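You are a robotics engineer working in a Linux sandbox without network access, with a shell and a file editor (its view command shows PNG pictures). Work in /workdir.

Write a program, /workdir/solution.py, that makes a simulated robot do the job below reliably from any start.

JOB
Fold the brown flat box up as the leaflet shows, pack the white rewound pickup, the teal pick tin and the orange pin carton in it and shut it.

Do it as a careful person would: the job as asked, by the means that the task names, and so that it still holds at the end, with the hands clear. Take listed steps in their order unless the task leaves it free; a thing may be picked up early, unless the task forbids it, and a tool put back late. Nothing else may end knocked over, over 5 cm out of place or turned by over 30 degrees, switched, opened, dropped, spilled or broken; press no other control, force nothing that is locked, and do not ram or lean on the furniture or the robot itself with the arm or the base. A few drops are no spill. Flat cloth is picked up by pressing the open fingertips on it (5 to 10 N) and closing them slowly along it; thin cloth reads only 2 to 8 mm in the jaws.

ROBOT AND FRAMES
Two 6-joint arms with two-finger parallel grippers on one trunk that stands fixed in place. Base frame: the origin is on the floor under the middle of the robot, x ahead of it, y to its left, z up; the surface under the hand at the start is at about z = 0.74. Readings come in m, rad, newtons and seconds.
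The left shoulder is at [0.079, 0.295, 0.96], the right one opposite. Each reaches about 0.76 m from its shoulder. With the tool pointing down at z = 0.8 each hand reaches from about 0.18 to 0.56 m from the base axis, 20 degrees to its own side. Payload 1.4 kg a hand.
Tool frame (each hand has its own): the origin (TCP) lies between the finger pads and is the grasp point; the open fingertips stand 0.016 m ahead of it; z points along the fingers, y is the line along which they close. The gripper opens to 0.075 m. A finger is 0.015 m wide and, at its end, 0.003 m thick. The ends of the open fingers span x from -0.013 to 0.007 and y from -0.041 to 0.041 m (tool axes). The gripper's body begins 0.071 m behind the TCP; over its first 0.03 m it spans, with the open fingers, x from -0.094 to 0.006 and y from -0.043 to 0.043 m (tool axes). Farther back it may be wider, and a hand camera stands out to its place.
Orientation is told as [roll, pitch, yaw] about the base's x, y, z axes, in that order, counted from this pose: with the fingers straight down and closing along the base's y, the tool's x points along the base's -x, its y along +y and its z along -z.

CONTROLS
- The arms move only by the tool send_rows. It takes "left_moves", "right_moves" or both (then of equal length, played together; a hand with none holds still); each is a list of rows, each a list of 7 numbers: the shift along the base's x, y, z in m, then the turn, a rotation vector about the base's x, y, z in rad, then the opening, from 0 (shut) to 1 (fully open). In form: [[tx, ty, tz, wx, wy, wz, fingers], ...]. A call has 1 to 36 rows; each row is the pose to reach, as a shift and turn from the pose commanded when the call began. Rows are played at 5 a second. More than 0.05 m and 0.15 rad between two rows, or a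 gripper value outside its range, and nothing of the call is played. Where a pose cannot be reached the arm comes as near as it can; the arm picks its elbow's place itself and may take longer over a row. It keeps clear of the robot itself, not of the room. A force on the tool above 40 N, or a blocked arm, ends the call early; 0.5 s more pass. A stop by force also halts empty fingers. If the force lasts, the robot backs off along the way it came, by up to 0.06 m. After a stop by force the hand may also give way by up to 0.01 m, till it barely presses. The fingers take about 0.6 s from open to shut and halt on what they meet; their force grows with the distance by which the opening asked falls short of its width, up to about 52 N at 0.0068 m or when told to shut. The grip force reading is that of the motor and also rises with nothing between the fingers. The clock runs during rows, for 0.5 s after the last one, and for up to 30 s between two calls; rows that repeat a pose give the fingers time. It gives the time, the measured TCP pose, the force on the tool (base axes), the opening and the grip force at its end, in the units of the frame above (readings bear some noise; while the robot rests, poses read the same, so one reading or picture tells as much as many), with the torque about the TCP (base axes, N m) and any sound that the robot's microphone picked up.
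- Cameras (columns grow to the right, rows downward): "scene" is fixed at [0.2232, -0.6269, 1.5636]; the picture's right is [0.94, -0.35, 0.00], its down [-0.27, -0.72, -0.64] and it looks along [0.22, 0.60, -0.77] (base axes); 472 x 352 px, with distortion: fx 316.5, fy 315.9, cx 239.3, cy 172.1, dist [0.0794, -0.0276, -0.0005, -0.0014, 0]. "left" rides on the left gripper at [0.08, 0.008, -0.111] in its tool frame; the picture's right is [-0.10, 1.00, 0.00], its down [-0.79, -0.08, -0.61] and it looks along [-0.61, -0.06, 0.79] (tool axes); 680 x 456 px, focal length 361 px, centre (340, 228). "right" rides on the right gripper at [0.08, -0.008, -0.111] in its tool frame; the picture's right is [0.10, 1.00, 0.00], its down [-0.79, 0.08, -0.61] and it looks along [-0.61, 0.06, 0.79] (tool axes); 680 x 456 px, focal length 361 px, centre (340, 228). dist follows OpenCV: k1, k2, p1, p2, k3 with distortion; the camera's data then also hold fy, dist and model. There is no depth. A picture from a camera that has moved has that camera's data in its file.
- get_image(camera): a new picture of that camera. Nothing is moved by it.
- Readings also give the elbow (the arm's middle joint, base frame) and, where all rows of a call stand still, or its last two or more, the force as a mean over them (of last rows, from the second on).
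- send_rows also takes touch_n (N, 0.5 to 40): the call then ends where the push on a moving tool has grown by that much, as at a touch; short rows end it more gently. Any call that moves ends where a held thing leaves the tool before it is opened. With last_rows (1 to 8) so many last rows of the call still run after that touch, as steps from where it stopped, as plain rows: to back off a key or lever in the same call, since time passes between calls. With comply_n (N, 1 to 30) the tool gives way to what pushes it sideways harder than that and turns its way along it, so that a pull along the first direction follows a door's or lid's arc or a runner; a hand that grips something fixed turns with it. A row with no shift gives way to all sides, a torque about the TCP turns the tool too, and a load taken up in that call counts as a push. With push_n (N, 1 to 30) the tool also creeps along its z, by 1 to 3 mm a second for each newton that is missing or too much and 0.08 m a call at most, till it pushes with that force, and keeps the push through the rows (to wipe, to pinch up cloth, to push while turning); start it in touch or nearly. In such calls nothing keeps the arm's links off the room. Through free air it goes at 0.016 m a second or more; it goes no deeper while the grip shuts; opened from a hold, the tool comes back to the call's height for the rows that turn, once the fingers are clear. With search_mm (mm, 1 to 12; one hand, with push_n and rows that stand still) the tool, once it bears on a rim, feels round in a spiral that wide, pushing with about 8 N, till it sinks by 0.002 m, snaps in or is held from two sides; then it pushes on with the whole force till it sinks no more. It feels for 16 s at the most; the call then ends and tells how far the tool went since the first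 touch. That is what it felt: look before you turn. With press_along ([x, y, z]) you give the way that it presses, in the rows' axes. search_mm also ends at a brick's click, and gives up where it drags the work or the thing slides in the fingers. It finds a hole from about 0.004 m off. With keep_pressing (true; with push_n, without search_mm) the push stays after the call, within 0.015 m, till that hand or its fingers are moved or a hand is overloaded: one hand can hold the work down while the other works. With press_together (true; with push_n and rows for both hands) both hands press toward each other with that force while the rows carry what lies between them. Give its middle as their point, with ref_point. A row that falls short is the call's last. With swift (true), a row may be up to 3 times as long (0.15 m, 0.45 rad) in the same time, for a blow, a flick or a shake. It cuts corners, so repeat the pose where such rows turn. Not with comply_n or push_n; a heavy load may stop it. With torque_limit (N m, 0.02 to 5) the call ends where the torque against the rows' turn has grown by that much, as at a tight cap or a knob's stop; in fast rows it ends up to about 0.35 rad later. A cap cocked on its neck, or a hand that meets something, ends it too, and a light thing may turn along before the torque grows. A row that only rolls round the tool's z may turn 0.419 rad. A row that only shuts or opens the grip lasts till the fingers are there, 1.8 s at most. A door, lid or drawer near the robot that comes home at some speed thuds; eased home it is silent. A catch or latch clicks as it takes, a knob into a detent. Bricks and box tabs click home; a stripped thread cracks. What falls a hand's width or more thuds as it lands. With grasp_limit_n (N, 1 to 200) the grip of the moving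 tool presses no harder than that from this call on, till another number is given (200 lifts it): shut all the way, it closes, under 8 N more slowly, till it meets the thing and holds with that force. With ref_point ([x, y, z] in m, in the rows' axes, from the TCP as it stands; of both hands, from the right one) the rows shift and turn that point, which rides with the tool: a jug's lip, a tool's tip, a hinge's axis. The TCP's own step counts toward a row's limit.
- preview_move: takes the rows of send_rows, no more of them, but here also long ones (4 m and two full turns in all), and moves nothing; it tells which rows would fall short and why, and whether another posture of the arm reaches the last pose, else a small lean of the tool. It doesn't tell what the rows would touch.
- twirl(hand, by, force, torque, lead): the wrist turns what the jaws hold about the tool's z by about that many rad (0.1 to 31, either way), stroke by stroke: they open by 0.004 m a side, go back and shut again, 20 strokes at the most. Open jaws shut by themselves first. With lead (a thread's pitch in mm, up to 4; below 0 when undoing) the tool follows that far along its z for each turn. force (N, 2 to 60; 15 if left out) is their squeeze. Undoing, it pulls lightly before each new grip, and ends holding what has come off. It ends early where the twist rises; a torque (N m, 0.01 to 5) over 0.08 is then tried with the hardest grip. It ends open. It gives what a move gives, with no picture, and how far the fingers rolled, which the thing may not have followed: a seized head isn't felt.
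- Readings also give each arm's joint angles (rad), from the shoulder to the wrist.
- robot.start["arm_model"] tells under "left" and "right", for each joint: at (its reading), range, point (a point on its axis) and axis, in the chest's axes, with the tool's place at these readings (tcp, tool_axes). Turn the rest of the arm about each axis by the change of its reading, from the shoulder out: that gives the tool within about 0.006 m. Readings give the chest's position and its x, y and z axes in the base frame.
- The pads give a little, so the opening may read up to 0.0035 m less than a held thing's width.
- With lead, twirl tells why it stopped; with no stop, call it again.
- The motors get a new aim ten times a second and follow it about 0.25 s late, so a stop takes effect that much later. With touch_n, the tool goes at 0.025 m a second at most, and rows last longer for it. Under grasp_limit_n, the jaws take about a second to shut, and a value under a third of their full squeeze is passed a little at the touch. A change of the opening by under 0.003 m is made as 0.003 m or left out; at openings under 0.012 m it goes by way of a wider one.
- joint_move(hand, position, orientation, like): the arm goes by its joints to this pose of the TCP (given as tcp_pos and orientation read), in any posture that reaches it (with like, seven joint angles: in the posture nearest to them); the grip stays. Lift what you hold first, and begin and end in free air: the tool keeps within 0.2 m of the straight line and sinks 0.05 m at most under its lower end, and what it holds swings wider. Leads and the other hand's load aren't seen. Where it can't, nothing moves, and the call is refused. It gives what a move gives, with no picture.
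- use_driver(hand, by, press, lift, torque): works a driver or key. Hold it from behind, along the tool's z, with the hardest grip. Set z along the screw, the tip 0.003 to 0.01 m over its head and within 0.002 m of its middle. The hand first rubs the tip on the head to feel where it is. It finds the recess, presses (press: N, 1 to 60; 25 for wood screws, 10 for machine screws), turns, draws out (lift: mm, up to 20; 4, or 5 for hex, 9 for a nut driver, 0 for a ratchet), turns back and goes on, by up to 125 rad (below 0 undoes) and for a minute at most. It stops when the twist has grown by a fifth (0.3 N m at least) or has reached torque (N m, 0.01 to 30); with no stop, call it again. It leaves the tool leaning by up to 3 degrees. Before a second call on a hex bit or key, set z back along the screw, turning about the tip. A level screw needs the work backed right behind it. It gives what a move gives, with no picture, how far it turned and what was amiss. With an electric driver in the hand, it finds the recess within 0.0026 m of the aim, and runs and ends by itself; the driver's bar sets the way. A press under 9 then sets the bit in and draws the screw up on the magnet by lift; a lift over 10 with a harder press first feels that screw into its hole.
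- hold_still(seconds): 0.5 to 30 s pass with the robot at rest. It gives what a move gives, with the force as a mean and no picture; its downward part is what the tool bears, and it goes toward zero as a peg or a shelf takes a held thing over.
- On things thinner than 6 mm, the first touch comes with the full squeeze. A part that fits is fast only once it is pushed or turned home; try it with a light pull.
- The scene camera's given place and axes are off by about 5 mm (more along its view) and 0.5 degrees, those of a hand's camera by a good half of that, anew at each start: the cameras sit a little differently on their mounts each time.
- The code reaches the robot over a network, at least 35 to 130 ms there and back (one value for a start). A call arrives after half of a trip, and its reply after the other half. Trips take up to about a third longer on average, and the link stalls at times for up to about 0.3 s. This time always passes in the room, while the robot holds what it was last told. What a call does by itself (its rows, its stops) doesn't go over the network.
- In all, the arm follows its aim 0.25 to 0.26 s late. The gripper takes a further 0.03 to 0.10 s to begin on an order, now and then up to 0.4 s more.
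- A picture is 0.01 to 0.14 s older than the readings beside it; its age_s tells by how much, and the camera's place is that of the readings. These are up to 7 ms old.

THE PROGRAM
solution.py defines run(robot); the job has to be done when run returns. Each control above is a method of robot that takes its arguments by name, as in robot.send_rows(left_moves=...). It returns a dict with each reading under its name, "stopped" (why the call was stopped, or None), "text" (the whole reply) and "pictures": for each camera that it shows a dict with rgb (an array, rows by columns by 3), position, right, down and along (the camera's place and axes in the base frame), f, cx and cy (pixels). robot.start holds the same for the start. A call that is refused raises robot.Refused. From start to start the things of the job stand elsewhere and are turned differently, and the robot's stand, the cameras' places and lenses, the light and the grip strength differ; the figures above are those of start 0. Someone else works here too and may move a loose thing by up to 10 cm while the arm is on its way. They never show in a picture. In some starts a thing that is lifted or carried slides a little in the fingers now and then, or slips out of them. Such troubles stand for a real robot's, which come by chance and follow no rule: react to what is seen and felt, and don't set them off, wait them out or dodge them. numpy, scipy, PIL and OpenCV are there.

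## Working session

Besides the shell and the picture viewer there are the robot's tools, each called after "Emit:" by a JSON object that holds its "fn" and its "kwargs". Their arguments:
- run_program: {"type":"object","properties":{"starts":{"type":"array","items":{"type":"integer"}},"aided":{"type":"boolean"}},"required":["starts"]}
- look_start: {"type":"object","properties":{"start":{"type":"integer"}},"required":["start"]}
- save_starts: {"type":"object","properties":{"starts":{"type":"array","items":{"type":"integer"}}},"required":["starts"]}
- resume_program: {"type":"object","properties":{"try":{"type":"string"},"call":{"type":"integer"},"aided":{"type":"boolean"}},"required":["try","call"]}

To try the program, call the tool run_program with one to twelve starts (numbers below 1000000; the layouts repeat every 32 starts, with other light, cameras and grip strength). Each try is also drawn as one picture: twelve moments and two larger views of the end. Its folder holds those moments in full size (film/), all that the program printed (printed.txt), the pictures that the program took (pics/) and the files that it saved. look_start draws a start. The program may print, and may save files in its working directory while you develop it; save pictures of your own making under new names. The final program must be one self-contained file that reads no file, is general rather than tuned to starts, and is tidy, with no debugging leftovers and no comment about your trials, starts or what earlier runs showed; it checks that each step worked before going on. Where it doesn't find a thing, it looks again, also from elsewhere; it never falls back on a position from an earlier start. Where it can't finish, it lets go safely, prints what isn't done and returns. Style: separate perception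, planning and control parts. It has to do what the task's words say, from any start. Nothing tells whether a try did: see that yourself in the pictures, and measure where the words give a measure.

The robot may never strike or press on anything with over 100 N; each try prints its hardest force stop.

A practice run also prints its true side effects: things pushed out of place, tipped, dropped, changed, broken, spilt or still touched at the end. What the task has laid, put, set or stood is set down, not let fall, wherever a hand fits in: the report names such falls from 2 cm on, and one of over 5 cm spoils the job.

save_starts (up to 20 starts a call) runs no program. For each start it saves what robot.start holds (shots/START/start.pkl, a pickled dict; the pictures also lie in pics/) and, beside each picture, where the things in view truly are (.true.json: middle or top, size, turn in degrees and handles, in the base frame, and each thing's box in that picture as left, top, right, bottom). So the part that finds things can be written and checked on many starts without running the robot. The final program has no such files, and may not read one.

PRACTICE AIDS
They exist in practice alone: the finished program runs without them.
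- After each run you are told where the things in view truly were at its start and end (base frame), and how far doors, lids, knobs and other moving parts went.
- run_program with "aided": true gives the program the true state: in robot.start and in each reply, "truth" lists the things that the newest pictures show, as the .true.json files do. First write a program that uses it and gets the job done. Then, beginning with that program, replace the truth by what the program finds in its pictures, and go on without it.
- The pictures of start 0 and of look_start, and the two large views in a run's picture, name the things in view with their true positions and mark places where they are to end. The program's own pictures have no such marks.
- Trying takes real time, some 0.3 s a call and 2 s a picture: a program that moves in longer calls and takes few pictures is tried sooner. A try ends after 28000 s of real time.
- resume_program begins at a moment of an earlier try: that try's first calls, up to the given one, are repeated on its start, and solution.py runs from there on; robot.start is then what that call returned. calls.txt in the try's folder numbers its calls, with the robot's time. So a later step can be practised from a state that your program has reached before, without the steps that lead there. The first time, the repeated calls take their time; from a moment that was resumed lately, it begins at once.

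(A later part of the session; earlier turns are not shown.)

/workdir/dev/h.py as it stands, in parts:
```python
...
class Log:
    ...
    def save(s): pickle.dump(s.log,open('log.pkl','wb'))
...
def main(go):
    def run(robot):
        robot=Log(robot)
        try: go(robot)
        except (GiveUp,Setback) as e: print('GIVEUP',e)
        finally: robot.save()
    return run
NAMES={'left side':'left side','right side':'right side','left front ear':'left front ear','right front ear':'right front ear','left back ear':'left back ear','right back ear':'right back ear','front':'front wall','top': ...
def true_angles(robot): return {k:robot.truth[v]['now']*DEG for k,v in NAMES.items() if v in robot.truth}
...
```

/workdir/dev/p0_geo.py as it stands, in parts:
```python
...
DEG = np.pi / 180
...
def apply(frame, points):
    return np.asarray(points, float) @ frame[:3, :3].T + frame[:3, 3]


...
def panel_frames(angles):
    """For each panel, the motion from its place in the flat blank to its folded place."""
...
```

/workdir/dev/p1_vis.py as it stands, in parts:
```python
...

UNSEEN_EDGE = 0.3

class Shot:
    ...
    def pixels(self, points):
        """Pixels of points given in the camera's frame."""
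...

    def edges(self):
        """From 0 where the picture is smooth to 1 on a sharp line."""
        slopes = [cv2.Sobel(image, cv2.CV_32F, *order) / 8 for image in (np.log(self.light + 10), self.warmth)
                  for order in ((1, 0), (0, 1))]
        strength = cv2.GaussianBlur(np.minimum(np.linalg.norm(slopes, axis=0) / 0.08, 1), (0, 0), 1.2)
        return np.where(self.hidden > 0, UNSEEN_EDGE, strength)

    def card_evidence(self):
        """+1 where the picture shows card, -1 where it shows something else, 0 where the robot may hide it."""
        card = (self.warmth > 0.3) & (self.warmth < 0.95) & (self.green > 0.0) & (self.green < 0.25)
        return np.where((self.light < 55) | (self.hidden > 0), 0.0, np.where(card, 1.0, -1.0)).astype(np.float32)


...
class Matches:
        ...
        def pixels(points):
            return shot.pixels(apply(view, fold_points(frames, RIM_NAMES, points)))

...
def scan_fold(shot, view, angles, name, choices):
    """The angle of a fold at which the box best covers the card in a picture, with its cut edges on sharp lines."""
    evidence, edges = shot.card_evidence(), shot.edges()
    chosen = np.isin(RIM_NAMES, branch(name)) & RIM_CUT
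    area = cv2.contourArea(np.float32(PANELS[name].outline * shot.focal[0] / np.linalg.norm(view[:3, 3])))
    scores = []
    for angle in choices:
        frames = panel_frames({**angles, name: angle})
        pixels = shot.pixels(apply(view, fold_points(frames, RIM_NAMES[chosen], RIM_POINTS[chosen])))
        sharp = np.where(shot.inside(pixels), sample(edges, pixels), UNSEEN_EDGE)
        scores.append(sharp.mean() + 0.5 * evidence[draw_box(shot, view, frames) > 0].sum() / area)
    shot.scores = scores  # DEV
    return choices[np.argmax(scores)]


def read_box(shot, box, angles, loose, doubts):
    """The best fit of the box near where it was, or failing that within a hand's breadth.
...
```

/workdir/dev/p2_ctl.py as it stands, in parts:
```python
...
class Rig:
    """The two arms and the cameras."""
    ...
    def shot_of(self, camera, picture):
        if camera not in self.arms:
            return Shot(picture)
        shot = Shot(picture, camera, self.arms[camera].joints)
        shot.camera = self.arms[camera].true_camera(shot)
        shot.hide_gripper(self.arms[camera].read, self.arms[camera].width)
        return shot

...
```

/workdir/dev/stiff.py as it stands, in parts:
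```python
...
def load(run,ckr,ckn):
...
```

Emit:
{"fn": "run_program", "kwargs": {"starts": [23,16,7,2], "aided": true}}

```text
start 23: the program ran to its end; ended at 438 s after 162 calls; force stops 1, the hardest at 46 N; side effects: none; picture: runs/059_start23/film.png
truly, at the start (base frame, m): brown flat box middle [0.388, -0.02, 0.741], turned -92.0 degrees; white rewound pickup middle [0.276, 0.185, 0.749], turned 19.0 degrees; brown flat box inside top [0.39, -0.02, 0.743], turned -92.0 degrees; teal pick tin middle [0.32, -0.238, 0.748], turned 25.0 degrees; orange pin carton middle [0.537, -0.254, 0.748], turned -43.0 degrees; brown flat box left front ear middle [0.311, 0.1, 0.741], turned to -0.0 degrees (shut 90.0, open 0.0); brown flat box inner wall middle [0.261, -0.016, 0.741], turned to -0.0 degrees (shut 90.0, open 0.0); brown flat box wall top middle [0.285, -0.017, 0.741], turned to -0.0 degrees (shut 90.0, open 0.0); brown flat box front wall middle [0.31, -0.018, 0.741], turned to -0.0 degrees (shut 90.0, open 0.0); brown flat box left side middle [0.392, 0.098, 0.741], turned to 0.0 degrees (shut 90.0, open 0.0); brown flat box right front ear middle [0.304, -0.136, 0.741], turned to -0.0 degrees (shut 90.0, open 0.0); brown flat box right side middle [0.384, -0.138, 0.741], turned to 0.0 degrees (shut 90.0, open 0.0); brown flat box left back ear middle [0.469, 0.095, 0.741], turned to 0.0 degrees (shut 90.0, open 0.0); brown flat box back wall middle [0.466, -0.023, 0.741], turned to -0.0 degrees (shut 90.0, open 0.0); brown flat box right back ear middle [0.462, -0.14, 0.741], turned to 0.0 degrees (shut 90.0, open 0.0); small valve middle [0.358, -0.379, 0.778], turned -90.0 degrees
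truly, at the end (base frame, m): brown flat box middle [0.386, -0.023, 0.741], turned -90.0 degrees; white rewound pickup middle [0.276, 0.185, 0.749], turned 19.0 degrees; brown flat box inside top [0.388, -0.023, 0.743], turned -90.0 degrees; teal pick tin middle [0.32, -0.238, 0.748], turned 25.0 degrees; orange pin carton middle [0.537, -0.254, 0.748], turned -43.0 degrees; brown flat box left side middle [0.387, 0.073, 0.763], turned to 91.7 degrees (shut 90.0, open 0.0); brown flat box right side middle [0.385, -0.119, 0.763], turned to 92.1 degrees (shut 90.0, open 0.0); brown flat box right front ear middle [0.331, -0.091, 0.762], turned to 87.8 degrees (shut 90.0, open 0.0); brown flat box left front ear middle [0.332, 0.046, 0.762], turned to 86.8 degrees (shut 90.0, open 0.0); brown flat box left back ear middle [0.443, 0.048, 0.762], turned to 82.9 degrees (shut 90.0, open 0.0); small valve middle [0.358, -0.379, 0.778], turned -90.0 degrees; brown flat box right back ear middle [0.44, -0.095, 0.762], turned to 87.1 degrees (shut 90.0, open 0.0); small valve middle [0.42, -0.379, 0.778], turned -90.0 degrees; white power plug middle [0.377, 0.326, 0.745], turned 90.0 degrees; small valve middle [0.482, -0.379, 0.778], turned -90.0 degrees; rectifier valve middle [0.358, -0.431, 0.794], turned -55.0 degrees
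truly, parts that move: brown flat box left front ear turns from 90 (shut) to 0 (open) degrees: -0 at the start, -77.8 to 150.8 on the way, 86.8 at the end; brown flat box inner wall turns from 90 (shut) to 0 (open) degrees: -0 at the start, -0 to 3 on the way, 0.4 at the end; brown flat box wall top turns from 90 (shut) to 0 (open) degrees: -0 at the start, -0 to 1.7 on the way, 0.1 at the end; brown flat box front wall turns from 90 (shut) to 0 (open) degrees: -0 at the start, -6.7 to 0.2 on the way, 0.1 at the end; brown flat box left side turns from 90 (shut) to 0 (open) degrees: 0 at the start, 0 to 160.5 on the way, 91.7 at the end; brown flat box right front ear turns from 90 (shut) to 0 (open) degrees: -0 at the start, -77.8 to 152.5 on the way, 87.8 at the end; brown flat box right side turns from 90 (shut) to 0 (open) degrees: 0 at the start, 0 to 160.5 on the way, 92.1 at the end; brown flat box left back ear turns from 90 (shut) to 0 (open) degrees: 0 at the start, -77.7 to 145.4 on the way, 82.9 at the end
.2, -1.9] w0
catch: the fingertips aren't on the inner wall's edge
[116] 347s setback: LS=92 RS=92 lfe=87 rfe=88 lbe=83 rbe=87 box[389, -22, 741] -90 t0 |l tip[-56.4, -97.6, 69.4] P[1.4, 0.2, -1.9] w0 |r tip[31.6, -3.4, -5.5] P[-4.8, 1.1, -16.2] w0
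  [124] fit catch l n181 s0.95 d[0.5, -1.6, 0.4] 0.1 LS=82/92
  [126] fit catch l n182 s0.91 d[0.8, -1.1, 1.1] -0.1 FW?=-1/0 LS=82/92
catch left 1
[128] 370s touch: LS=92 RS=92 lfe=87 rfe=88 lbe=83 rbe=87 box[388, -22, 741] -90 t0 |l tip[-102.2, -138.2, 0.7] P[2.1, -1.6, -13.5] w0
[129] 372s push: LS=92 RS=92 lfe=87 rfe=88 lbe=83 rbe=87 box[388, -22, 741] -90 t0 |l tip[-90.6, -136.5, 2.0] P[11.4, -1.0, -13.2] w0
[130] 375s caught: LS=92 RS=92 lfe=87 rfe=88 lbe=83 rbe=87 box[388, -22, 741] -90 t0 |l tip[-56.8, -99.3, 70.4] P[1.0, 0.4, -1.7] w0
catch: the fingertips aren't on the inner wall's edge
[130] 375s setback: LS=92 RS=92 lfe=87 rfe=88 lbe=83 rbe=87 box[388, -22, 741] -90 t0 |l tip[-56.8, -99.3, 70.4] P[1.0, 0.4, -1.7] w0 |r tip[31.2, -3.7, -5.4] P[-5.1, 1.3, -16.9] w0
  [138] fit catch r n169 s0.93 d[-1.1, 1.8, 0.6] 0.1 RS=98/92
  [140] fit catch r n185 s0.97 d[0.3, 0.0, 0.6] -0.0 FW?=-0/0 RS=111/92
catch right 2
[142] 398s touch: LS=92 RS=92 lfe=87 rfe=88 lbe=83 rbe=87 box[388, -22, 741] -90 t0 |r tip[105.3, -142.7, -0.2] P[-2.1, -0.5, -10.4] w0
[143] 400s push: LS=92 RS=92 lfe=87 rfe=88 lbe=83 rbe=87 box[388, -22, 741] -90 t0 |r tip[99.9, -140.8, 0.9] P[-13.3, -1.2, -14.1] w0
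catch: the fingertips aren't on the inner wall's edge
[143] 400s setback: LS=92 RS=92 lfe=87 rfe=88 lbe=83 rbe=87 box[388, -22, 741] -90 t0 |l tip[-30.9, -1.8, -4.4] P[6.5, 1.4, -21.0] w0 |r tip[99.9, -140.8, 0.9] P[-13.3, -1.2, -14.1] w0
  [151] fit catch l n175 s0.96 d[0.6, -1.8, 1.5] -0.0 
  [153] fit catch l n172 s0.93 d[0.6, -0.8, 1.4] -0.1 FW?=-0/0 LS=103/92
catch left 3
[155] 425s touch: LS=92 RS=92 lfe=87 rfe=88 lbe=83 rbe=87 box[387, -22, 741] -90 t0 |l tip[-102.5, -138.1, 0.7] P[1.9, -1.5, -12.5] w0
[156] 426s push: LS=92 RS=92 lfe=87 rfe=88 lbe=83 rbe=87 box[387, -22, 741] -90 t0 |l tip[-97.1, -137.2, 1.6] P[12.8, -1.4, -13.8] w0
[157] 429s caught: LS=92 RS=92 lfe=87 rfe=88 lbe=83 rbe=87 box[387, -22, 741] -90 t0 |l tip[-63.0, -99.6, 70.7] P[1.1, 0.3, -2.1] w0
catch: the fingertips aren't on the inner wall's edge
[157] 429s setback: LS=92 RS=92 lfe=87 rfe=88 lbe=83 rbe=87 box[387, -22, 741] -90 t0 |l tip[-63.0, -99.6, 70.7] P[1.1, 0.3, -2.1] w0 |r tip[30.7, -3.9, -5.5] P[-4.1, 1.2, -15.3] w0
GIVEUP the step 'catch' fails

start 16: the program ran to its end; ended at 562 s after 192 calls; force stops 0; side effects: none; picture: runs/059_start16/film.png
truly, at the start (base frame, m): brown flat box middle [0.428, -0.038, 0.741], turned -102.0 degrees; white rewound pickup middle [0.575, 0.123, 0.749], turned -35.0 degrees; brown flat box inside top [0.43, -0.039, 0.743], turned -102.0 degrees; teal pick tin middle [0.328, -0.282, 0.748], turned -161.0 degrees; orange pin carton middle [0.493, -0.268, 0.748], turned -171.0 degrees; yellow patch plug middle [0.417, 0.434, 0.747], turned 90.0 degrees; white power plug middle [0.427, 0.497, 0.745], turned 90.0 degrees; yellow patch plug middle [0.417, 0.386, 0.747], turned 90.0 degrees; yellow patch lead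 middle [0.306, 0.41, 0.743]; pedal board middle [0.539, 0.52, 0.782], turned -90.0 degrees; white power plug middle [0.427, 0.324, 0.745], turned 90.0 degrees; rectifier valve middle [0.408, -0.481, 0.794], turned -55.0 degrees; white power lead middle [0.316, 0.3, 0.742]; black amplifier knob middle [0.35, -0.57, 0.749], turned -130.0 degrees; white power plug middle [0.427, 0.276, 0.745], turned 90.0 degrees; small valve middle [0.408, -0.429, 0.778], turned -90.0 degrees
truly, at the end (base frame, m): brown flat box middle [0.443, -0.043, 0.742], turned -101.0 degrees; white rewound pickup middle [0.575, 0.123, 0.749], turned -35.0 degrees; brown flat box inside top [0.444, -0.044, 0.743], turned -101.0 degrees; teal pick tin middle [0.328, -0.282, 0.748], turned -161.0 degrees; orange pin carton middle [0.493, -0.268, 0.748], turned -171.0 degrees; brown flat box right back ear middle [0.482, -0.125, 0.763], turned to 85.3 degrees (shut 90.0, open 0.0); brown flat box right side middle [0.424, -0.138, 0.763], turned to 89.9 degrees (shut 90.0, open 0.0); brown flat box left side middle [0.461, 0.051, 0.763], turned to 89.9 degrees (shut 90.0, open 0.0); brown flat box right lid wing middle [0.575, -0.166, 0.757], turned to 81.9 degrees (shut 90.0, open 0.0); brown flat box wall top middle [0.39, -0.033, 0.785], turned to 82.3 degrees (shut 90.0, open 0.0); brown flat box left back ear middle [0.512, 0.017, 0.763], turned to 83.3 degrees (shut 90.0, open 0.0); white power plug middle [0.427, 0.276, 0.745], turned 90.0 degrees; brown flat box back wall middle [0.519, -0.059, 0.742], turned to -0.0 degrees (shut 90.0, open 0.0); brown flat box inner wall middle [0.394, -0.034, 0.764], turned to 96.7 degrees (shut 90.0, open 0.0); brown flat box front wall middle [0.387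, -0.032, 0.763], turned to 89.4 degrees (shut 90.0, open 0.0); brown flat box lid middle [0.591, -0.073, 0.741], turned to 0.0 degrees (shut 90.0, open 0.0)
truly, parts that move: brown flat box right front ear turns from 90 (shut) to 0 (open) degrees: -0 at the start, -76.5 to 148.2 on the way, 89.5 at the end; brown flat box front wall turns from 90 (shut) to 0 (open) degrees: -0 at the start, -0.9 to 90.6 on the way, 89.4 at the end; brown flat box wall top turns from 90 (shut) to 0 (open) degrees: -0 at the start, -0 to 98.3 on the way, 82.3 at the end; brown flat box inner wall turns from 90 (shut) to 0 (open) degrees: -0 at the start, -0 to 110.7 on the way, 96.7 at the end; brown flat box left front ear turns from 90 (shut) to 0 (open) degrees: -0 at the start, -78 to 147.5 on the way, 89.5 at the end; brown flat box left side turns from 90 (shut) to 0 (open) degrees: 0 at the start, 0 to 160.5 on the way, 89.9 at the end; brown flat box back wall turns from 90 (shut) to 0 (open) degrees: -0 at the start, -0.5 to 3.1 on the way, -0 at the end; brown flat box left back ear turns from 90 (shut) to 0 (open) degrees: 0 at the start, -77.9 to 148 on the way, 83.3 at the end
, 742] -101 t0 |l tip[-138.2, 156.3, -3.2] P[0.6, 2.9, -6.0] w0
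[131] 378s push: LS=90 RS=90 rfe=90 lbe=83 rbe=85 IW=97 rw=1 box[433, -39, 742] -101 t0 |l tip[-121.8, 155.3, -3.0] P[12.7, 3.9, -9.0] w0
[132] 382s caught: LS=90 RS=90 rfe=90 lbe=83 rbe=85 IW=97 lw=28 rw=1 box[433, -39, 742] -101 t0 |l tip[-116.5, 156.3, 16.1] P[14.0, -1.2, -2.5] w0
[133] 390s peak: LS=90 RS=90 rfe=90 lbe=83 rbe=85 IW=97 lw=172 rw=1 box[433, -39, 742] -101 t0 |l tip[-64.0, 154.7, -0.7] P[2.0, -1.0, -10.4] w0
  [139] fit wing l n222 s0.97 d[-2.9, 3.2, -0.1] 0.4 lw?=104/102
  [142] fit wing r n233 s0.96 d[-1.4, -0.2, -0.7] 0.2 
wing right 0
[144] 420s touch: LS=90 RS=90 lfe=90 lbe=83 rbe=85 IW=97 lw=102 rw=1 box[435, -38, 742] -100 t0 |r tip[136.3, 158.0, -1.6] P[-0.7, 2.3, -6.8] w0
[145] 422s push: LS=90 RS=90 lfe=90 lbe=83 rbe=85 IW=97 lw=102 rw=1 box[435, -38, 742] -100 t0 |r tip[123.1, 156.1, -1.2] P[-12.5, 1.5, -6.7] w0
[146] 426s caught: LS=90 RS=90 lfe=90 lbe=83 rbe=85 IW=97 lw=102 rw=46 box[435, -38, 742] -100 t0 |r tip[112.7, 156.4, 24.1] P[-13.7, 0.8, -5.9] w0
[147] 434s peak: LS=90 RS=90 lfe=90 lbe=83 rbe=85 IW=97 lw=102 rw=172 box[435, -38, 742] -100 t0 |r tip[65.1, 159.6, 1.9] P[-1.5, -0.5, -9.8] w0
  [153] fit wing r n239 s0.92 d[1.7, 3.2, -0.5] -0.4 rw?=74/102
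wing: not as it should be: right wing
  [156] fit wing r n238 s0.94 d[0.7, 0.9, -0.4] -0.1 rw=74/102
  [158] fit wing r n237 s0.93 d[0.1, -0.5, -1.0] -0.0 rw?=74/102
wing right 1
[160] 469s peak: LS=90 RS=90 lfe=90 lbe=83 rbe=85 IW=97 lw=102 rw=102 box[437, -39, 742] -101 t0 |r tip[62.6, 148.4, -1.0] P[-0.7, 1.2, -8.7] w0
  [166] fit wing r n241 s0.94 d[-0.2, 1.2, -0.7] -0.0 rw?=74/82
wing: not as it should be: right wing
  [169] fit wing r n243 s0.96 d[0.2, -0.1, -1.0] -0.0 rw=74/82
  [171] fit wing r n241 s0.97 d[-0.1, -0.0, -1.1] -0.0 rw?=74/82
wing right 2
[173] 506s peak: LS=90 RS=90 lfe=90 lbe=83 rbe=85 IW=97 lw=102 rw=100 box[439, -40, 742] -101 t0 |r tip[63.0, 147.9, -1.2] P[-0.1, 0.8, -7.7] w0
  [179] fit wing r n238 s0.94 d[1.1, 2.5, -0.7] -0.2 rw?=75/82
wing: not as it should be: right wing
  [182] fit wing r n239 s0.95 d[0.8, 0.6, -0.6] -0.1 rw=75/82
  [184] fit wing r n239 s0.94 d[0.1, 0.0, -0.6] -0.0 rw?=75/82
wing right 3
[186] 546s peak: LS=90 RS=90 lfe=90 rfe=90 lbe=83 rbe=85 lw=102 rw=93 box[441, -41, 742] -101 t0 |r tip[63.7, 147.0, -1.3] P[-0.4, 0.9, -7.8] w0
  [192] fit wing r n246 s0.96 d[0.2, 1.1, -0.1] -0.1 rw?=74/82
wing: not as it should be: right wing
GIVEUP the step 'wing' fails

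start 7: the program ran to its end; ended at 520 s after 184 calls; force stops 0; side effects: none; picture: runs/059_start7/film.png
truly, at the start (base frame, m): brown flat box middle [0.442, 0.103, 0.741], turned -105.0 degrees; white rewound pickup middle [0.482, 0.312, 0.749], turned -31.0 degrees; brown flat box inside top [0.443, 0.103, 0.743], turned -105.0 degrees; teal pick tin middle [0.621, -0.131, 0.748], turned -155.0 degrees; orange pin carton middle [0.358, -0.076, 0.748], turned -146.0 degrees; brown flat box wall top middle [0.342, 0.13, 0.741], turned to -0.0 degrees (shut 90.0, open 0.0); brown flat box front wall middle [0.366, 0.123, 0.741], turned to -0.0 degrees (shut 90.0, open 0.0); brown flat box inner wall middle [0.318, 0.136, 0.741], turned to -0.0 degrees (shut 90.0, open 0.0); brown flat box left front ear middle [0.394, 0.238, 0.741], turned to -0.0 degrees (shut 90.0, open 0.0); brown flat box left side middle [0.472, 0.218, 0.741], turned to 0.0 degrees (shut 90.0, open 0.0); brown flat box right front ear middle [0.334, 0.01, 0.741], turned to -0.0 degrees (shut 90.0, open 0.0); brown flat box right side middle [0.412, -0.011, 0.741], turned to 0.0 degrees (shut 90.0, open 0.0); small valve middle [0.458, -0.229, 0.778], turned -90.0 degrees; brown flat box back wall middle [0.517, 0.083, 0.741], turned to -0.0 degrees (shut 90.0, open 0.0); brown flat box left back ear middle [0.547, 0.198, 0.741], turned to 0.0 degrees (shut 90.0, open 0.0); rectifier valve middle [0.458, -0.281, 0.794], turned -55.0 degrees
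truly, at the end (base frame, m): brown flat box middle [0.387, 0.108, 0.742], turned -88.0 degrees; white rewound pickup middle [0.482, 0.312, 0.749], turned -31.0 degrees; brown flat box inside top [0.389, 0.108, 0.743], turned -88.0 degrees; teal pick tin middle [0.621, -0.131, 0.748], turned -155.0 degrees; orange pin carton middle [0.358, -0.076, 0.748], turned -146.0 degrees; brown flat box right side middle [0.39, 0.012, 0.763], turned to 90.1 degrees (shut 90.0, open 0.0); brown flat box left lid wing middle [0.538, 0.201, 0.757], turned to 103.5 degrees (shut 90.0, open 0.0); brown flat box left back ear middle [0.442, 0.182, 0.763], turned to 81.6 degrees (shut 90.0, open 0.0); brown flat box right front ear middle [0.336, 0.037, 0.763], turned to 89.6 degrees (shut 90.0, open 0.0); brown flat box lid middle [0.538, 0.113, 0.741], turned to 0.0 degrees (shut 90.0, open 0.0); brown flat box back wall middle [0.465, 0.11, 0.742], turned to -0.0 degrees (shut 90.0, open 0.0); brown flat box right back ear middle [0.446, 0.038, 0.763], turned to 82.2 degrees (shut 90.0, open 0.0); brown flat box left side middle [0.384, 0.204, 0.763], turned to 90.0 degrees (shut 90.0, open 0.0); small valve middle [0.458, -0.229, 0.778], turned -90.0 degrees; brown flat box lid flap middle [0.607, 0.115, 0.742], turned to 0.3 degrees (shut 90.0, open 0.0); brown flat box wall top middle [0.334, 0.106, 0.785], turned to 81.5 degrees (shut 90.0, open 0.0)
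truly, parts that move: brown flat box wall top turns from 90 (shut) to 0 (open) degrees: -0 at the start, -1.6 to 98.5 on the way, 81.5 at the end; brown flat box front wall turns from 90 (shut) to 0 (open) degrees: -0 at the start, -1.1 to 90.6 on the way, 89.4 at the end; brown flat box inner wall turns from 90 (shut) to 0 (open) degrees: -0 at the start, -0 to 108.9 on the way, 97.5 at the end; brown flat box left front ear turns from 90 (shut) to 0 (open) degrees: -0 at the start, -77.9 to 148.4 on the way, 89.5 at the end; brown flat box left side turns from 90 (shut) to 0 (open) degrees: 0 at the start, 0 to 160.5 on the way, 90 at the end; brown flat box right front ear turns from 90 (shut) to 0 (open) degrees: -0 at the start, -77.8 to 149.6 on the way, 89.6 at the end; brown flat box right side turns from 90 (shut) to 0 (open) degrees: 0 at the start, 0 to 160.5 on the way, 90.1 at the end; brown flat box back wall turns from 90 (shut) to 0 (open) degrees: -0 at the start, -0.7 to 0.5 on the way, -0 at the end
36.2, -42.3, 23.4] P[-0.4, -0.2, -3.5] w37
[126] 366s squeeze: LS=90 RS=90 lfe=90 rfe=90 lbe=82 rbe=82 FW=90 top=71 IW=109 BW=-1 box[387, 103, 746] -89 t0 |l tip[-36.3, -52.8, 25.6] P[-0.1, -0.2, 0.2] w8
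[127] 368s latch 22: LS=90 RS=90 lfe=90 rfe=90 lbe=82 rbe=82 FW=90 top=82 IW=99 box[384, 105, 741] -89 t0 |l tip[-40.3, -60.1, 14.6] P[-0.7, -0.2, -12.2] w9 ['heard: click, click']
[128] 371s front: LS=90 RS=90 lfe=90 rfe=90 lbe=82 rbe=82 FW=89 top=81 IW=98 box[384, 105, 741] -89 t0 |l tip[-37.6, -53.8, 98.3] P[-0.3, -0.3, 2.9] w34 ['heard: click, click']
  [131] fit roll l n129 s0.93 d[-1.6, -3.2, -1.0] -0.1 
  [134] fit wing l n183 s0.82 d[-3.1, -0.1, -0.5] 0.1 
wing left 0
[136] 384s touch: LS=90 RS=90 rfe=90 lbe=82 rbe=82 IW=98 box[384, 105, 742] -89 t0 |l tip[-136.3, 158.3, -0.6] P[0.1, 1.8, -6.4] w0
[137] 386s push: LS=90 RS=90 rfe=90 lbe=82 rbe=82 IW=98 box[384, 105, 742] -89 t0 |l tip[-123.1, 158.3, 0.0] P[12.8, 2.3, -8.5] w0
[138] 389s caught: LS=90 RS=90 rfe=90 lbe=82 rbe=82 IW=98 lw=42 box[384, 105, 742] -89 t0 |l tip[-114.4, 158.6, 24.1] P[13.5, -0.5, -3.3] w0
[139] 397s peak: LS=90 RS=90 rfe=90 lbe=82 rbe=82 IW=98 lw=172 box[384, 105, 742] -89 t0 |l tip[-64.3, 156.8, 4.1] P[1.8, -0.3, -10.1] w0
  [145] fit wing l n194 s0.82 d[-0.5, 0.6, -0.6] -0.1 lw?=76/102
wing: not as it should be: left wing
  [148] fit wing l n196 s0.81 d[0.2, -0.2, -0.7] 0.0 lw=75/102
  [150] fit wing l n194 s0.81 d[-0.0, -0.0, -0.7] -0.0 lw?=76/102
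wing left 1
[152] 432s peak: LS=90 RS=90 rfe=90 lbe=82 rbe=82 IW=98 lw=172 box[384, 105, 742] -89 t0 |l tip[-60.9, 154.3, 4.6] P[0.5, -0.2, -9.6] w0
  [158] fit wing l n193 s0.82 d[-0.2, 1.1, -0.3] 0.1 lw?=76/103
wing: not as it should be: left wing
  [161] fit wing l n195 s0.81 d[-1.3, 0.3, -0.6] 0.2 lw=75/103
  [163] fit wing l n194 s0.80 d[-0.4, 0.4, -0.4] 0.1 lw?=76/103
wing left 2
[165] 467s peak: LS=90 RS=90 rfe=90 lbe=82 rbe=82 IW=98 lw=172 rw=1 box[385, 106, 741] -88 t0 |l tip[-60.0, 154.2, 4.6] P[0.5, 0.5, -10.4] w0
  [171] fit wing l n195 s0.82 d[0.2, 0.6, -0.1] -0.1 lw?=76/104
wing: not as it should be: left wing
  [174] fit wing l n195 s0.81 d[0.0, -0.0, -0.3] 0.0 lw=75/104
  [176] fit wing l n194 s0.83 d[0.0, 0.0, -0.2] 0.0 lw?=76/104
wing left 3
[178] 504s peak: LS=90 RS=90 rfe=90 lbe=82 rbe=82 IW=98 lw=172 rw=1 box[387, 107, 741] -88 t0 |l tip[-60.2, 154.3, 4.8] P[0.8, 0.8, -11.1] w0
  [184] fit wing l n197 s0.82 d[-1.4, 1.4, -0.4] 0.1 lw?=76/104
wing: not as it should be: left wing
GIVEUP the step 'wing' fails

start 2: the program ran to its end; ended at 479 s after 181 calls; force stops 2, the hardest at 43 N; side effects: none; picture: runs/059_start2/film.png
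truly, at the start (base frame, m): brown flat box middle [0.487, 0.062, 0.741], turned -58.0 degrees; white rewound pickup middle [0.493, 0.268, 0.749], turned 23.0 degrees; brown flat box inside top [0.488, 0.063, 0.743], turned -58.0 degrees; teal pick tin middle [0.634, -0.083, 0.748], turned -106.0 degrees; orange pin carton middle [0.503, -0.204, 0.748], turned 25.0 degrees; brown flat box left side middle [0.423, 0.161, 0.741], turned to 0.0 degrees (shut 90.0, open 0.0); brown flat box left front ear middle [0.356, 0.118, 0.741], turned to -0.0 degrees (shut 90.0, open 0.0); brown flat box inner wall middle [0.379, -0.007, 0.741], turned to -0.0 degrees (shut 90.0, open 0.0); brown flat box left back ear middle [0.489, 0.203, 0.741], turned to 0.0 degrees (shut 90.0, open 0.0); brown flat box wall top middle [0.399, 0.006, 0.741], turned to -0.0 degrees (shut 90.0, open 0.0); brown flat box front wall middle [0.42, 0.02, 0.741], turned to -0.0 degrees (shut 90.0, open 0.0); brown flat box right front ear middle [0.482, -0.081, 0.741], turned to -0.0 degrees (shut 90.0, open 0.0); brown flat box left lid wing middle [0.559, 0.235, 0.741], turned to 0.0 degrees (shut 90.0, open 0.0); small valve middle [0.458, -0.279, 0.778], turned -90.0 degrees; brown flat box back wall middle [0.553, 0.104, 0.741], turned to -0.0 degrees (shut 90.0, open 0.0); brown flat box right side middle [0.55, -0.038, 0.741], turned to 0.0 degrees (shut 90.0, open 0.0)
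truly, at the end (base frame, m): brown flat box middle [0.414, 0.039, 0.742], turned -77.0 degrees; white rewound pickup middle [0.493, 0.268, 0.749], turned 23.0 degrees; brown flat box inside top [0.415, 0.04, 0.743], turned -77.0 degrees; teal pick tin middle [0.634, -0.083, 0.748], turned -106.0 degrees; orange pin carton middle [0.503, -0.204, 0.748], turned 25.0 degrees; brown flat box right side middle [0.436, -0.054, 0.763], turned to 91.2 degrees (shut 90.0, open 0.0); brown flat box left side middle [0.391, 0.136, 0.763], turned to 82.6 degrees (shut 90.0, open 0.0); small valve middle [0.458, -0.279, 0.778], turned -90.0 degrees; brown flat box right front ear middle [0.376, -0.04, 0.762], turned to 85.5 degrees (shut 90.0, open 0.0); brown flat box left front ear middle [0.344, 0.097, 0.766], turned to 87.9 degrees (shut 90.0, open 0.0); small valve middle [0.52, -0.279, 0.778], turned -90.0 degrees; brown flat box right back ear middle [0.483, -0.018, 0.762], turned to 87.4 degrees (shut 90.0, open 0.0); brown flat box left back ear middle [0.45, 0.125, 0.766], turned to 85.4 degrees (shut 90.0, open 0.0); rectifier valve middle [0.458, -0.331, 0.794], turned -55.0 degrees; valve block middle [0.52, -0.305, 0.749], turned -90.0 degrees; small valve middle [0.582, -0.279, 0.778], turned -90.0 degrees
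truly, parts that move: brown flat box left side turns from 90 (shut) to 0 (open) degrees: 0 at the start, 0 to 160.6 on the way, 82.6 at the end; brown flat box left front ear turns from 90 (shut) to 0 (open) degrees: -0 at the start, -78.1 to 152.8 on the way, 87.9 at the end; brown flat box inner wall turns from 90 (shut) to 0 (open) degrees: -0 at the start, -0 to 4.6 on the way, 1.3 at the end; brown flat box left back ear turns from 90 (shut) to 0 (open) degrees: 0 at the start, -78 to 149.7 on the way, 85.4 at the end; brown flat box wall top turns from 90 (shut) to 0 (open) degrees: -0 at the start, -0.1 to 2.6 on the way, -0.1 at the end; brown flat box front wall turns from 90 (shut) to 0 (open) degrees: -0 at the start, -10.3 to 0.1 on the way, 0.1 at the end; brown flat box right front ear turns from 90 (shut) to 0 (open) degrees: -0 at the start, -77.7 to 149 on the way, 85.5 at the end; brown flat box left lid wing turns from 90 (shut) to 0 (open) degrees: 0 at the start, 0 to 0.4 on the way, 0.4 at the end
 IW=1 box[417, 37, 741] -77 t0 |r tip[103.7, -147.3, -2.9] P[-1.2, 1.9, -5.8] w0
[137] 392s push: LS=82 RS=91 lfe=88 rfe=86 lbe=85 rbe=88 IW=1 box[417, 37, 741] -77 t0 |r tip[98.5, -145.4, -1.6] P[-12.0, 1.3, -12.0] w0
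catch: the fingertips aren't on the inner wall's edge
[137] 392s setback: LS=82 RS=91 lfe=88 rfe=86 lbe=85 rbe=88 IW=1 box[417, 37, 741] -77 t0 |l tip[-32.5, 0.6, -4.3] P[6.3, 1.3, -22.4] w0 |r tip[98.5, -145.4, -1.6] P[-12.0, 1.3, -12.0] w0
  [145] fit catch r n158 s0.92 d[-0.1, -1.0, 1.5] -0.0 RS=99/91
  [147] fit catch r n162 s0.94 d[-0.9, -0.6, 2.2] 0.0 FW?=-1/0 RS=105/91
catch right 1
[149] 416s touch: LS=82 RS=91 lfe=88 rfe=86 lbe=85 rbe=88 IW=1 box[416, 38, 741] -77 t0 |r tip[103.8, -147.1, -2.7] P[-0.7, 2.0, -6.2] w0
[150] 418s push: LS=82 RS=91 lfe=88 rfe=86 lbe=85 rbe=88 IW=1 box[416, 38, 741] -77 t0 |r tip[98.2, -144.9, -1.7] P[-12.2, 1.4, -13.3] w0
catch: the fingertips aren't on the inner wall's edge
[150] 418s setback: LS=82 RS=91 lfe=88 rfe=86 lbe=85 rbe=88 IW=1 box[416, 38, 741] -77 t0 |l tip[-34.7, -1.4, -4.3] P[6.6, 1.4, -22.3] w0 |r tip[98.2, -144.9, -1.7] P[-12.2, 1.4, -13.3] w0
  [158] fit catch r n158 s0.88 d[1.5, -0.0, 2.5] -0.2 RS=109/91
  [160] fit catch r n161 s0.90 d[0.2, 0.6, 2.0] -0.0 FW?=-1/0 RS=117/91
catch right 2
[162] 442s touch: LS=83 RS=91 lfe=88 rfe=86 lbe=85 rbe=87 IW=1 box[416, 38, 741] -77 t0 |r tip[105.0, -147.5, -3.2] P[-1.4, 2.1, -7.0] w0
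[163] 443s push: LS=83 RS=91 lfe=88 rfe=86 lbe=85 rbe=87 IW=1 box[416, 38, 741] -77 t0 |r tip[99.7, -145.3, -1.5] P[-12.9, 1.1, -14.2] w0
catch: the fingertips aren't on the inner wall's edge
[163] 443s setback: LS=83 RS=91 lfe=88 rfe=86 lbe=85 rbe=87 IW=1 box[416, 38, 741] -77 t0 |l tip[-35.0, -2.5, -4.8] P[5.6, 1.5, -20.7] w0 |r tip[99.7, -145.3, -1.5] P[-12.9, 1.1, -14.2] w0
  [171] fit catch r n166 s0.89 d[-1.8, -1.6, 2.1] 0.1 RS=120/91
  [173] fit catch r n167 s0.93 d[-1.1, -0.5, 2.0] 0.1 FW?=-1/0 RS=123/91
catch right 3
[175] 468s touch: LS=83 RS=91 lfe=88 rfe=86 lbe=85 rbe=87 IW=1 box[415, 39, 741] -77 t0 |r tip[103.7, -149.0, -2.6] P[-0.7, 2.4, -6.6] w0
[176] 469s push: LS=83 RS=91 lfe=88 rfe=86 lbe=85 rbe=87 IW=1 box[415, 39, 741] -77 t0 |r tip[98.3, -147.1, -1.5] P[-12.5, 1.4, -11.8] w0
catch: the fingertips aren't on the inner wall's edge
[176] 469s setback: LS=83 RS=91 lfe=88 rfe=86 lbe=85 rbe=87 IW=1 box[415, 39, 741] -77 t0 |l tip[-34.5, -0.6, -4.5] P[6.1, 1.3, -21.6] w0 |r tip[98.3, -147.1, -1.5] P[-12.5, 1.4, -11.8] w0
GIVEUP the step 'catch' fails
```

```bash
cd /workdir; python - <<'E'
p='/workdir/dev/h.py'; s=open(p).read()
s=s.replace("""        robot=Log(robot)
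""","""        robot=Log(robot); out=sys.stdout; sys.stdout=open('log.txt','w',buffering=1)
""")
s=s.replace("        finally: robot.save()\n","        finally:\n            robot.save(); sys.stdout=out; print(open('log.txt').read().splitlines()[-1][:150])\n")
open(p,'w').write(s)
E
cat > tmp/short.sh <<'E'
#!/bin/bash
# usage: short.sh run pattern
f=/workdir/runs/$1/log.txt; [ -f $f ] || f=/workdir/runs/$1/printed.txt
sed -E 's/ (LS|RS)=(89|9[0-3]) / /g; s/ (LS|RS)=(89|9[0-3]) / /g; s/ (lfe|rfe|lbe|rbe)=(8[0-9]|90)\b//g; s/ box\[[^]]*\] -?[0-9]+ t0//' $f | grep -E "${2:-.}" | cut -c1-${3:-170}
E
chmod +x tmp/short.sh; tmp/short.sh 059_start23 | head -42
```

```text
mounts [1.0, 1.0]
misfits [0.9 2.2 1.5 1.1 2.4 0.9 0.8 0.6 1.3 1.3 1.3 1.3]
fits [(184, 0.99), (188, 0.99), (153, 0.91), (198, 0.99), (201, 0.98), (184, 0.99), (190, 1.0), (200, 1.0), (146, 0.9), (202, 0.99), (207, 0.97), (183, 0.98)] 2.382286286
items {'pickup': array([271., 187.]), 'tin': array([ 322., -234.]), 'carton': array([ 540., -245.])} 0.20800000000000002
  [30] fit side l n201 s1.00 d[-0.0, -0.8, -0.3] 0.0 
side left 0
[32] 73s touch:  |l tip[-148.9, -0.9, -1.5] P[0.4, -0.0, -3.5] w0
[33] 75s push:  |l tip[-135.7, 0.4, -0.8] P[12.7, 0.1, -5.8] w0
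[34] 78s caught: LS=40 |l tip[-126.6, 0.3, 27.1] P[12.4, -0.1, -4.6] w0
[35] 86s peak: LS=148 lfe=-30 lbe=-30 |l tip[-66.7, -2.5, 16.2] P[6.5, 0.6, -18.0] w0
  [41] fit side l n225 s0.98 d[0.2, -0.4, 0.3] -0.1 LS?=92/92 lfe?=-42/-42 lbe?=-41/-42
  [44] fit side r n207 s0.98 d[-0.7, 0.5, -0.5] 0.3 
side right 0
[46] 118s touch: lfe=-42 lbe=-42 |r tip[148.8, 0.1, -1.5] P[0.1, -0.2, -2.8] w0
[47] 120s push: lfe=-42 lbe=-42 |r tip[135.4, 0.0, -0.4] P[-12.4, 0.2, -6.4] w0
[48] 123s caught: RS=41 lfe=-42 lbe=-42 |r tip[125.2, -0.6, 28.0] P[-12.0, 0.2, -5.0] w0
[49] 131s peak: RS=148 lfe=-42 rfe=-28 lbe=-42 rbe=-28 |r tip[67.6, -3.4, 16.4] P[-6.5, 0.4, -18.0] w0
  [55] fit side r n231 s0.97 d[1.0, 0.4, -0.2] -0.1 RS?=92/92 rfe?=-42/-42 rbe?=-41/-42
  [58] fit ears l n230 s0.97 d[0.0, -1.3, -0.5] -0.2 
ears left 0
[60] 167s front first: lfe=51 rbe=-42 |l tip[-68.8, -78.3, 15.1] P[2.9, 1.8, -4.2] w0
ears: stopped in row 26 (left hand): the force on the tool passed its limit at 46 N (the readings are from after the stop); the commanded pose is now the measured one
[62] 174s setback: LS=124 lfe=12 rbe=-42 FW=-7 top=2 IW=3 BW=2 box[390, -23, 743] -91 t2 |l tip[-77.5, -88.8, 24.2] P[0.0, 0.0, 0.0] w0 |r tip[58.2, 138.3, 2.2] P[0.0, 0.
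  [70] fit ears l n212 s0.87 d[2.9, 2.1, 0.0] 1.2 lfe=-42/11
  [72] fit ears l n210 s0.96 d[0.9, -0.5, 0.1] -0.1 LS?=92/93 lfe?=10/11 lbe?=-41/-42
ears left 1
[74] 204s front first: lfe=56 rbe=-42 top=1 IW=1 |l tip[-68.0, -77.7, 13.5] P[0.2, 1.4, 0.1] w0
[77] 217s front second: LS=86 lfe=151 lbe=-42 rbe=-42 FW=-1 IW=1 |l tip[-76.9, -21.8, 14.4] P[-0.1, 1.2, -2.6] w0
[82] 238s back: RS=88 rfe=-42 lbe=145 rbe=-42 IW=1 |l tip[-71.9, 27.2, 12.9] P[0.3, -0.0, -3.3] w0
  [89] fit ears l n224 s0.97 d[-3.1, 0.0, 0.5] 0.0 LS?=91/92 lfe?=90/87 lbe?=84/83
  [92] fit ears r n224 s0.97 d[-0.1, 1.4, 0.5] 0.3 
ears right 0
[94] 276s front first: RS=88 rfe=45 IW=1 |r tip[69.9, -80.4, 10.5] P[1.9, 0.9, 5.3] w0
[97] 289s front second: RS=86 rfe=151 rbe=-42 IW=1 BW=-1 lid=1 |r tip[76.5, -24.2, 10.8] P[-1.4, -0.2, 4.5] w0
[102] 310s back: RS=86 rbe=152 IW=1 |r tip[73.9, 20.8, 8.4] P[-0.5, 0.6, 6.5] w0
  [109] fit ears r n217 s0.96 d[0.6, -0.0, 0.8] -0.0 RS?=94/92 rfe?=89/88 rbe?=88/87
  [112] fit catch l n174 s0.96 d[0.8, -0.3, 0.8] -0.0 
catch left 0
[114] 342s touch: IW=1 |l tip[-101.9, -136.5, 0.6] P[2.3, -2.0, -13.4] w0
[115] 344s push: IW=1 |l tip[-90.6, -135.5, 1.8] P[11.2, -1.2, -12.5] w0
[116] 347s caught: |l tip[-56.4, -97.6, 69.4] P[1.4, 0.2, -1.9] w0
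catch: the fingertips aren't on the inner wall's edge
```

```bash
cd /workdir; for r in 16 7 2; do echo == $r; tmp/short.sh 059_start$r 'mounts|misfits|catch|roll|squeeze|latch|STOP|stopped|carry' | head -19; done
```

```text
== 16
mounts [1.0, 1.0]
misfits [0.9 1.8 1.3 1.  2.6 1.3 1.5 0.8 1.1 0.9 1.  1.4]
  [98] fit catch l n173 s0.95 d[2.4, -0.8, 1.2] -0.1 
catch left 0
  [109] fit catch l n170 s0.95 d[0.8, -1.2, 0.4] 0.7 FW?=47/46 LS=82/89
  [112] fit roll l n170 s0.97 d[-0.2, -0.1, 0.1] 0.0 LS=83/89
roll left 0
[114] 347s rolled: FW=90 top=94 IW=12 |l tip[-36.8, -39.1, 36.2] P[-1.1, -1.6, -0.7] w47
[118] 355s squeeze: FW=89 top=77 IW=92 BW=3 box[434, -39, 744] -100 t3 |l tip[-34.8, -47.1, 27.4] P[-0.2, -1.1, -0.2] w13
[119] 356s squeeze: FW=90 top=71 IW=102 BW=1 box[433, -39, 742] -100 t1 |l tip[-34.3, -49.6, 28.2] P[0.3, -0.6, -1.5] w11
[120] 358s squeeze: FW=90 top=69 IW=111 |l tip[-35.2, -50.8, 27.6] P[-0.1, -0.5, -0.6] w8
[121] 361s latch 22: FW=90 top=82 IW=98 |l tip[-39.3, -57.3, 14.4] P[-0.9, -0.4, -14.9] w9 ['heard: click, click']
  [125] fit roll l n129 s0.93 d[0.9, 4.5, -0.3] 0.3 
== 7
mounts [1.0, 1.0]
misfits [0.9 0.9 1.2 1.3 2.7 1.8 0.8 1.2 1.  1.7 1.8 1.2]
carry left [386.  109.5] -87.0
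  [106] fit catch r n182 s0.97 d[-0.2, 1.5, 0.7] -0.1 
catch right 0
  [117] fit catch r n180 s0.96 d[-0.9, -1.8, 1.6] -0.2 FW?=52/50 RS=108/90
  [120] fit roll l n166 s0.92 d[6.0, -1.6, 0.1] -0.0 LS=82/90
roll left 0
[122] 358s rolled: FW=91 top=95 IW=12 |l tip[-36.4, -41.1, 38.1] P[-0.9, -1.2, -0.4] w48
[126] 366s squeeze: FW=90 top=71 IW=109 BW=-1 |l tip[-36.3, -52.8, 25.6] P[-0.1, -0.2, 0.2] w8
[127] 368s latch 22: FW=90 top=82 IW=99 |l tip[-40.3, -60.1, 14.6] P[-0.7, -0.2, -12.2] w9 ['heard: click, click']
  [131] fit roll l n129 s0.93 d[-1.6, -3.2, -1.0] -0.1 
== 2
mounts [1.0, 1.0]
misfits [1.3 1.1 1.4 1.  2.3 1.1 1.2 1.  1.2 0.7 0.8 1.1]
carry left [407.   43.8] -80.0
ears: stopped in row 27 (left hand): the force on the tool passed its limit at 43 N (the readings are from after the stop); the commanded pose is now the measured one
[70] 191s setback: LS=96 lfe=14 rbe=-42 FW=-1 top=1 IW=1 |l tip[-84.3, -90.5, 17.0] P[0.0, 0.0, 0.0] w0 |r tip[56.7, 135.8, 1.2] P[0.0, 0.0, 0.0] w0 STOP stopped in row 2
ears: stopped in row 26 (left hand): the force on the tool passed its limit at 42 N (the readings are from after the stop); the commanded pose is now the measured one
[84] 229s setback: LS=123 lfe=18 rbe=-42 FW=-10 top=3 IW=5 BW=3 rw=1 box[417, 37, 744] -77 t3 |l tip[-68.1, -85.8, 32.7] P[0.0, 0.0, 0.0] w0 |r tip[57.7, 133.9, 0.2] P[0.
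  [134] fit catch r n160 s0.92 d[-2.2, 1.3, 1.7] -0.1 RS=96/91
catch right 0
catch: the fingertips aren't on the inner wall's edge
  [145] fit catch r n158 s0.92 d[-0.1, -1.0, 1.5] -0.0 RS=99/91
  [147] fit catch r n162 s0.94 d[-0.9, -0.6, 2.2] 0.0 FW?=-1/0 RS=105/91
catch right 1
catch: the fingertips aren't on the inner wall's edge
  [158] fit catch r n158 s0.88 d[1.5, -0.0, 2.5] -0.2 RS=109/91
  [160] fit catch r n161 s0.90 d[0.2, 0.6, 2.0] -0.0 FW?=-1/0 RS=117/91
catch right 2
catch: the fingertips aren't on the inner wall's edge
  [171] fit catch r n166 s0.89 d[-1.8, -1.6, 2.1] 0.1 RS=120/91
```

```bash
cd /workdir; cat > dev/rd.py <<'E'
"""offline replay of inspections"""
from h import *
from p4_run import *
def recs(run):
    log=pickle.load(open(f'/workdir/runs/{run}/log.pkl','rb')); out=[]
    for r in pickle.load(open(f'/workdir/runs/{run}/recs.pkl','rb')):
        rig=Rig.__new__(Rig); rig.arms={r['hand']:pickle.loads(r['arm'])}
        r['shot']=(lambda rig=rig,r=r: rig.shot_of(r['hand'],log[r['i']][2]['pictures'][r['hand']])); r['run']=run; out.append(r)
    return out
def overlay(shot,view,angles,col=(0,255,255),im=None):
    if im is None: im=np.uint8(np.clip(shot.rgb[...,::-1],0,255)).copy()
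    fr=panel_frames(angles)
    for n,p in PANELS.items():
        P=shot.pixels(apply(view@fr[n],np.c_[p.outline,np.full(len(p.outline),CARD/2)]))
        cv2.polylines(im,[np.int32(P*16)],True,col,1,cv2.LINE_AA,4)
    return im
E
cd dev; python - <<'E'
from rd import *
ims=[]
for run,k in (('059_start16',1),('059_start7',0)):
    r=[r for r in recs(run) if r['step']=='wing' and r['doubts']][k]; s=r['shot']()
    ims.append(np.uint8(np.clip(s.rgb[::-1,::-1,::-1],0,255)))
    f=read_box(s,r['box'],r['angles'],r['loose'],r['doubts']); print(np.round(np.array(s.scores)[30:]*100))
cv2.imwrite('../tmp/a.png',np.hstack(ims))
E
```

```text
[1001. 1008. 1017. 1030. 1048. 1069. 1083. 1077. 1057. 1044. 1037. 1033. 1032. 1031. 1032. 1034. 1038. 1046. 1063. 1078. 1081. 1073. 1055. 1041. 1035. 1033. 1032. 1031. 1029. 1027. 1026. 1025. 1024.]
[1291. 1297. 1304. 1312. 1322. 1333. 1348. 1373. 1393. 1383. 1355. 1341. 1335. 1333. 1333. 1336. 1340. 1348. 1364. 1384. 1389. 1386. 1377. 1363. 1357. 1356. 1353. 1349. 1346. 1344. 1342. 1340. 1338.]
```

View /workdir/tmp/a.png

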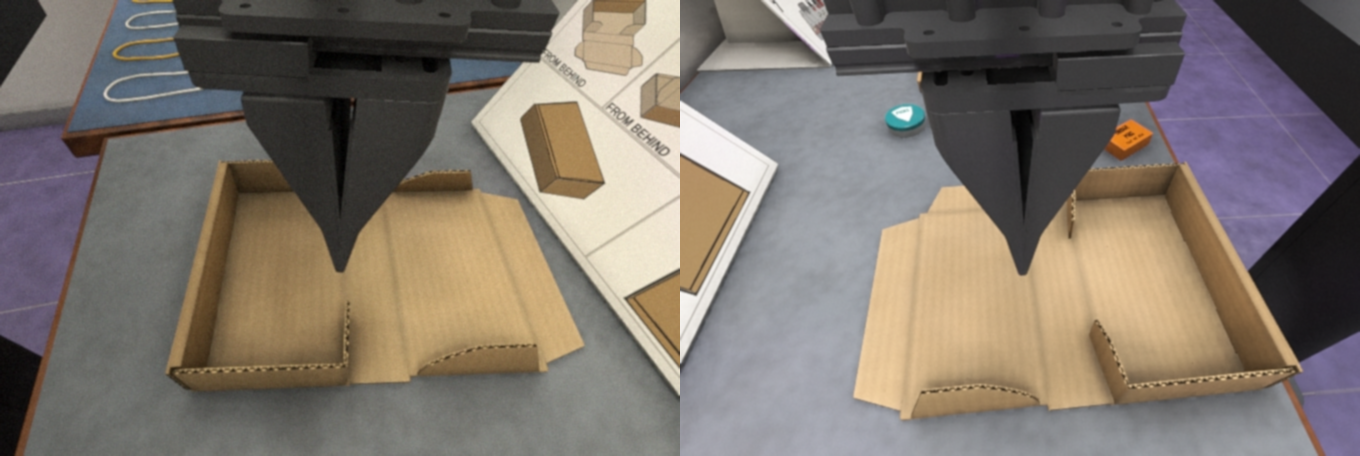

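```bash
cd /workdir/dev; python - <<'E'
p='p1_vis.py'; s=open(p).read()
a=s.index('    def edges(self):'); b=s.index('    def card_evidence')
s=s[:a]+'''    def cut_edges(self):
        """From 0 where the picture is smooth, over a little on a plain line, to 1 on the dark flutes of cut card."""
        light = np.log(self.light + 10)
        slope = np.linalg.norm([cv2.Sobel(image, cv2.CV_32F, *order) / 8 for image in (light, self.warmth)
                                for order in ((1, 0), (0, 1))], axis=0)
        flutes = cv2.morphologyEx(light, cv2.MORPH_BLACKHAT, np.ones((7, 7), np.uint8)) * (self.warmth > 0.25)
        strength = 0.3 * np.minimum(slope / 0.08, 1) + 0.7 * np.minimum(flutes / 0.3, 1)
        return np.where(self.hidden > 0, UNSEEN_EDGE, cv2.GaussianBlur(strength, (0, 0), 1.2))

'''+s[b:]
s=s.replace("shot.edges()","shot.cut_edges()").replace("UNSEEN_EDGE = 0.3","UNSEEN_EDGE = 0.15")
open(p,'w').write(s)
E
cat > t_read.py <<'E'
from rd import *
import p1_vis
for run in sys.argv[1:]:
    line=[]
    for r in recs(run):
        if not r['doubts']: continue
        s=r['shot'](); f=read_box(s,r['box'],r['angles'],r['loose'],r['doubts'])
        line+=[f"{r['i']}:{SHORT[NAMES[k]]}={f.angles[k]/DEG:.0f}/{r['truth'].get(k)}" for k in r['doubts'] if abs(f.angles[k]/DEG-r['truth'].get(k,0))>3.5]+['.']
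    print(run,' '.join(line))
E
export OMP_NUM_THREADS=1; python t_read.py 059_start16 059_start23 > ../tmp/f1.txt & python t_read.py 059_start7 059_start2 > ../tmp/f2.txt; wait; cat ../tmp/f1.txt ../tmp/f2.txt; cat ../runs/059_start23/cks.txt | tr '\n' ' '; cat ../runs/059_start2/cks.txt | tr '\n' ' '
```

```text
059_start16 . . 75:lfe=90/85 . 95:rfe=89/85 . . . . . 166:rw=74/82 . 171:rw=74/82 . 179:rw=75/82 . 184:rw=75/82 . 192:rw=74/82 .
059_start23 . . . . . . . .
059_start7 . . 83:lfe=90/86 . . . . . . . . . .
059_start2 . . . . . . . . .
s0 27 side10_0 30 s1 41 side9_0 44 s2 55 ears8_0 58 ears8_1 72 s3 89 ears7_0 92 s4 109 catch6_0 112 catch6_1 126 catch6_2 140 catch6_3 153 s0 27 side10_0 30 s1 41 side9_0 52 s2 63 ears8_0 66 ears8_1 80 ears8_2 94 s3 111 ears7_0 114 s4 131 catch6_0 134 catch6_1 147 catch6_2 160 catch6_3 173 
```

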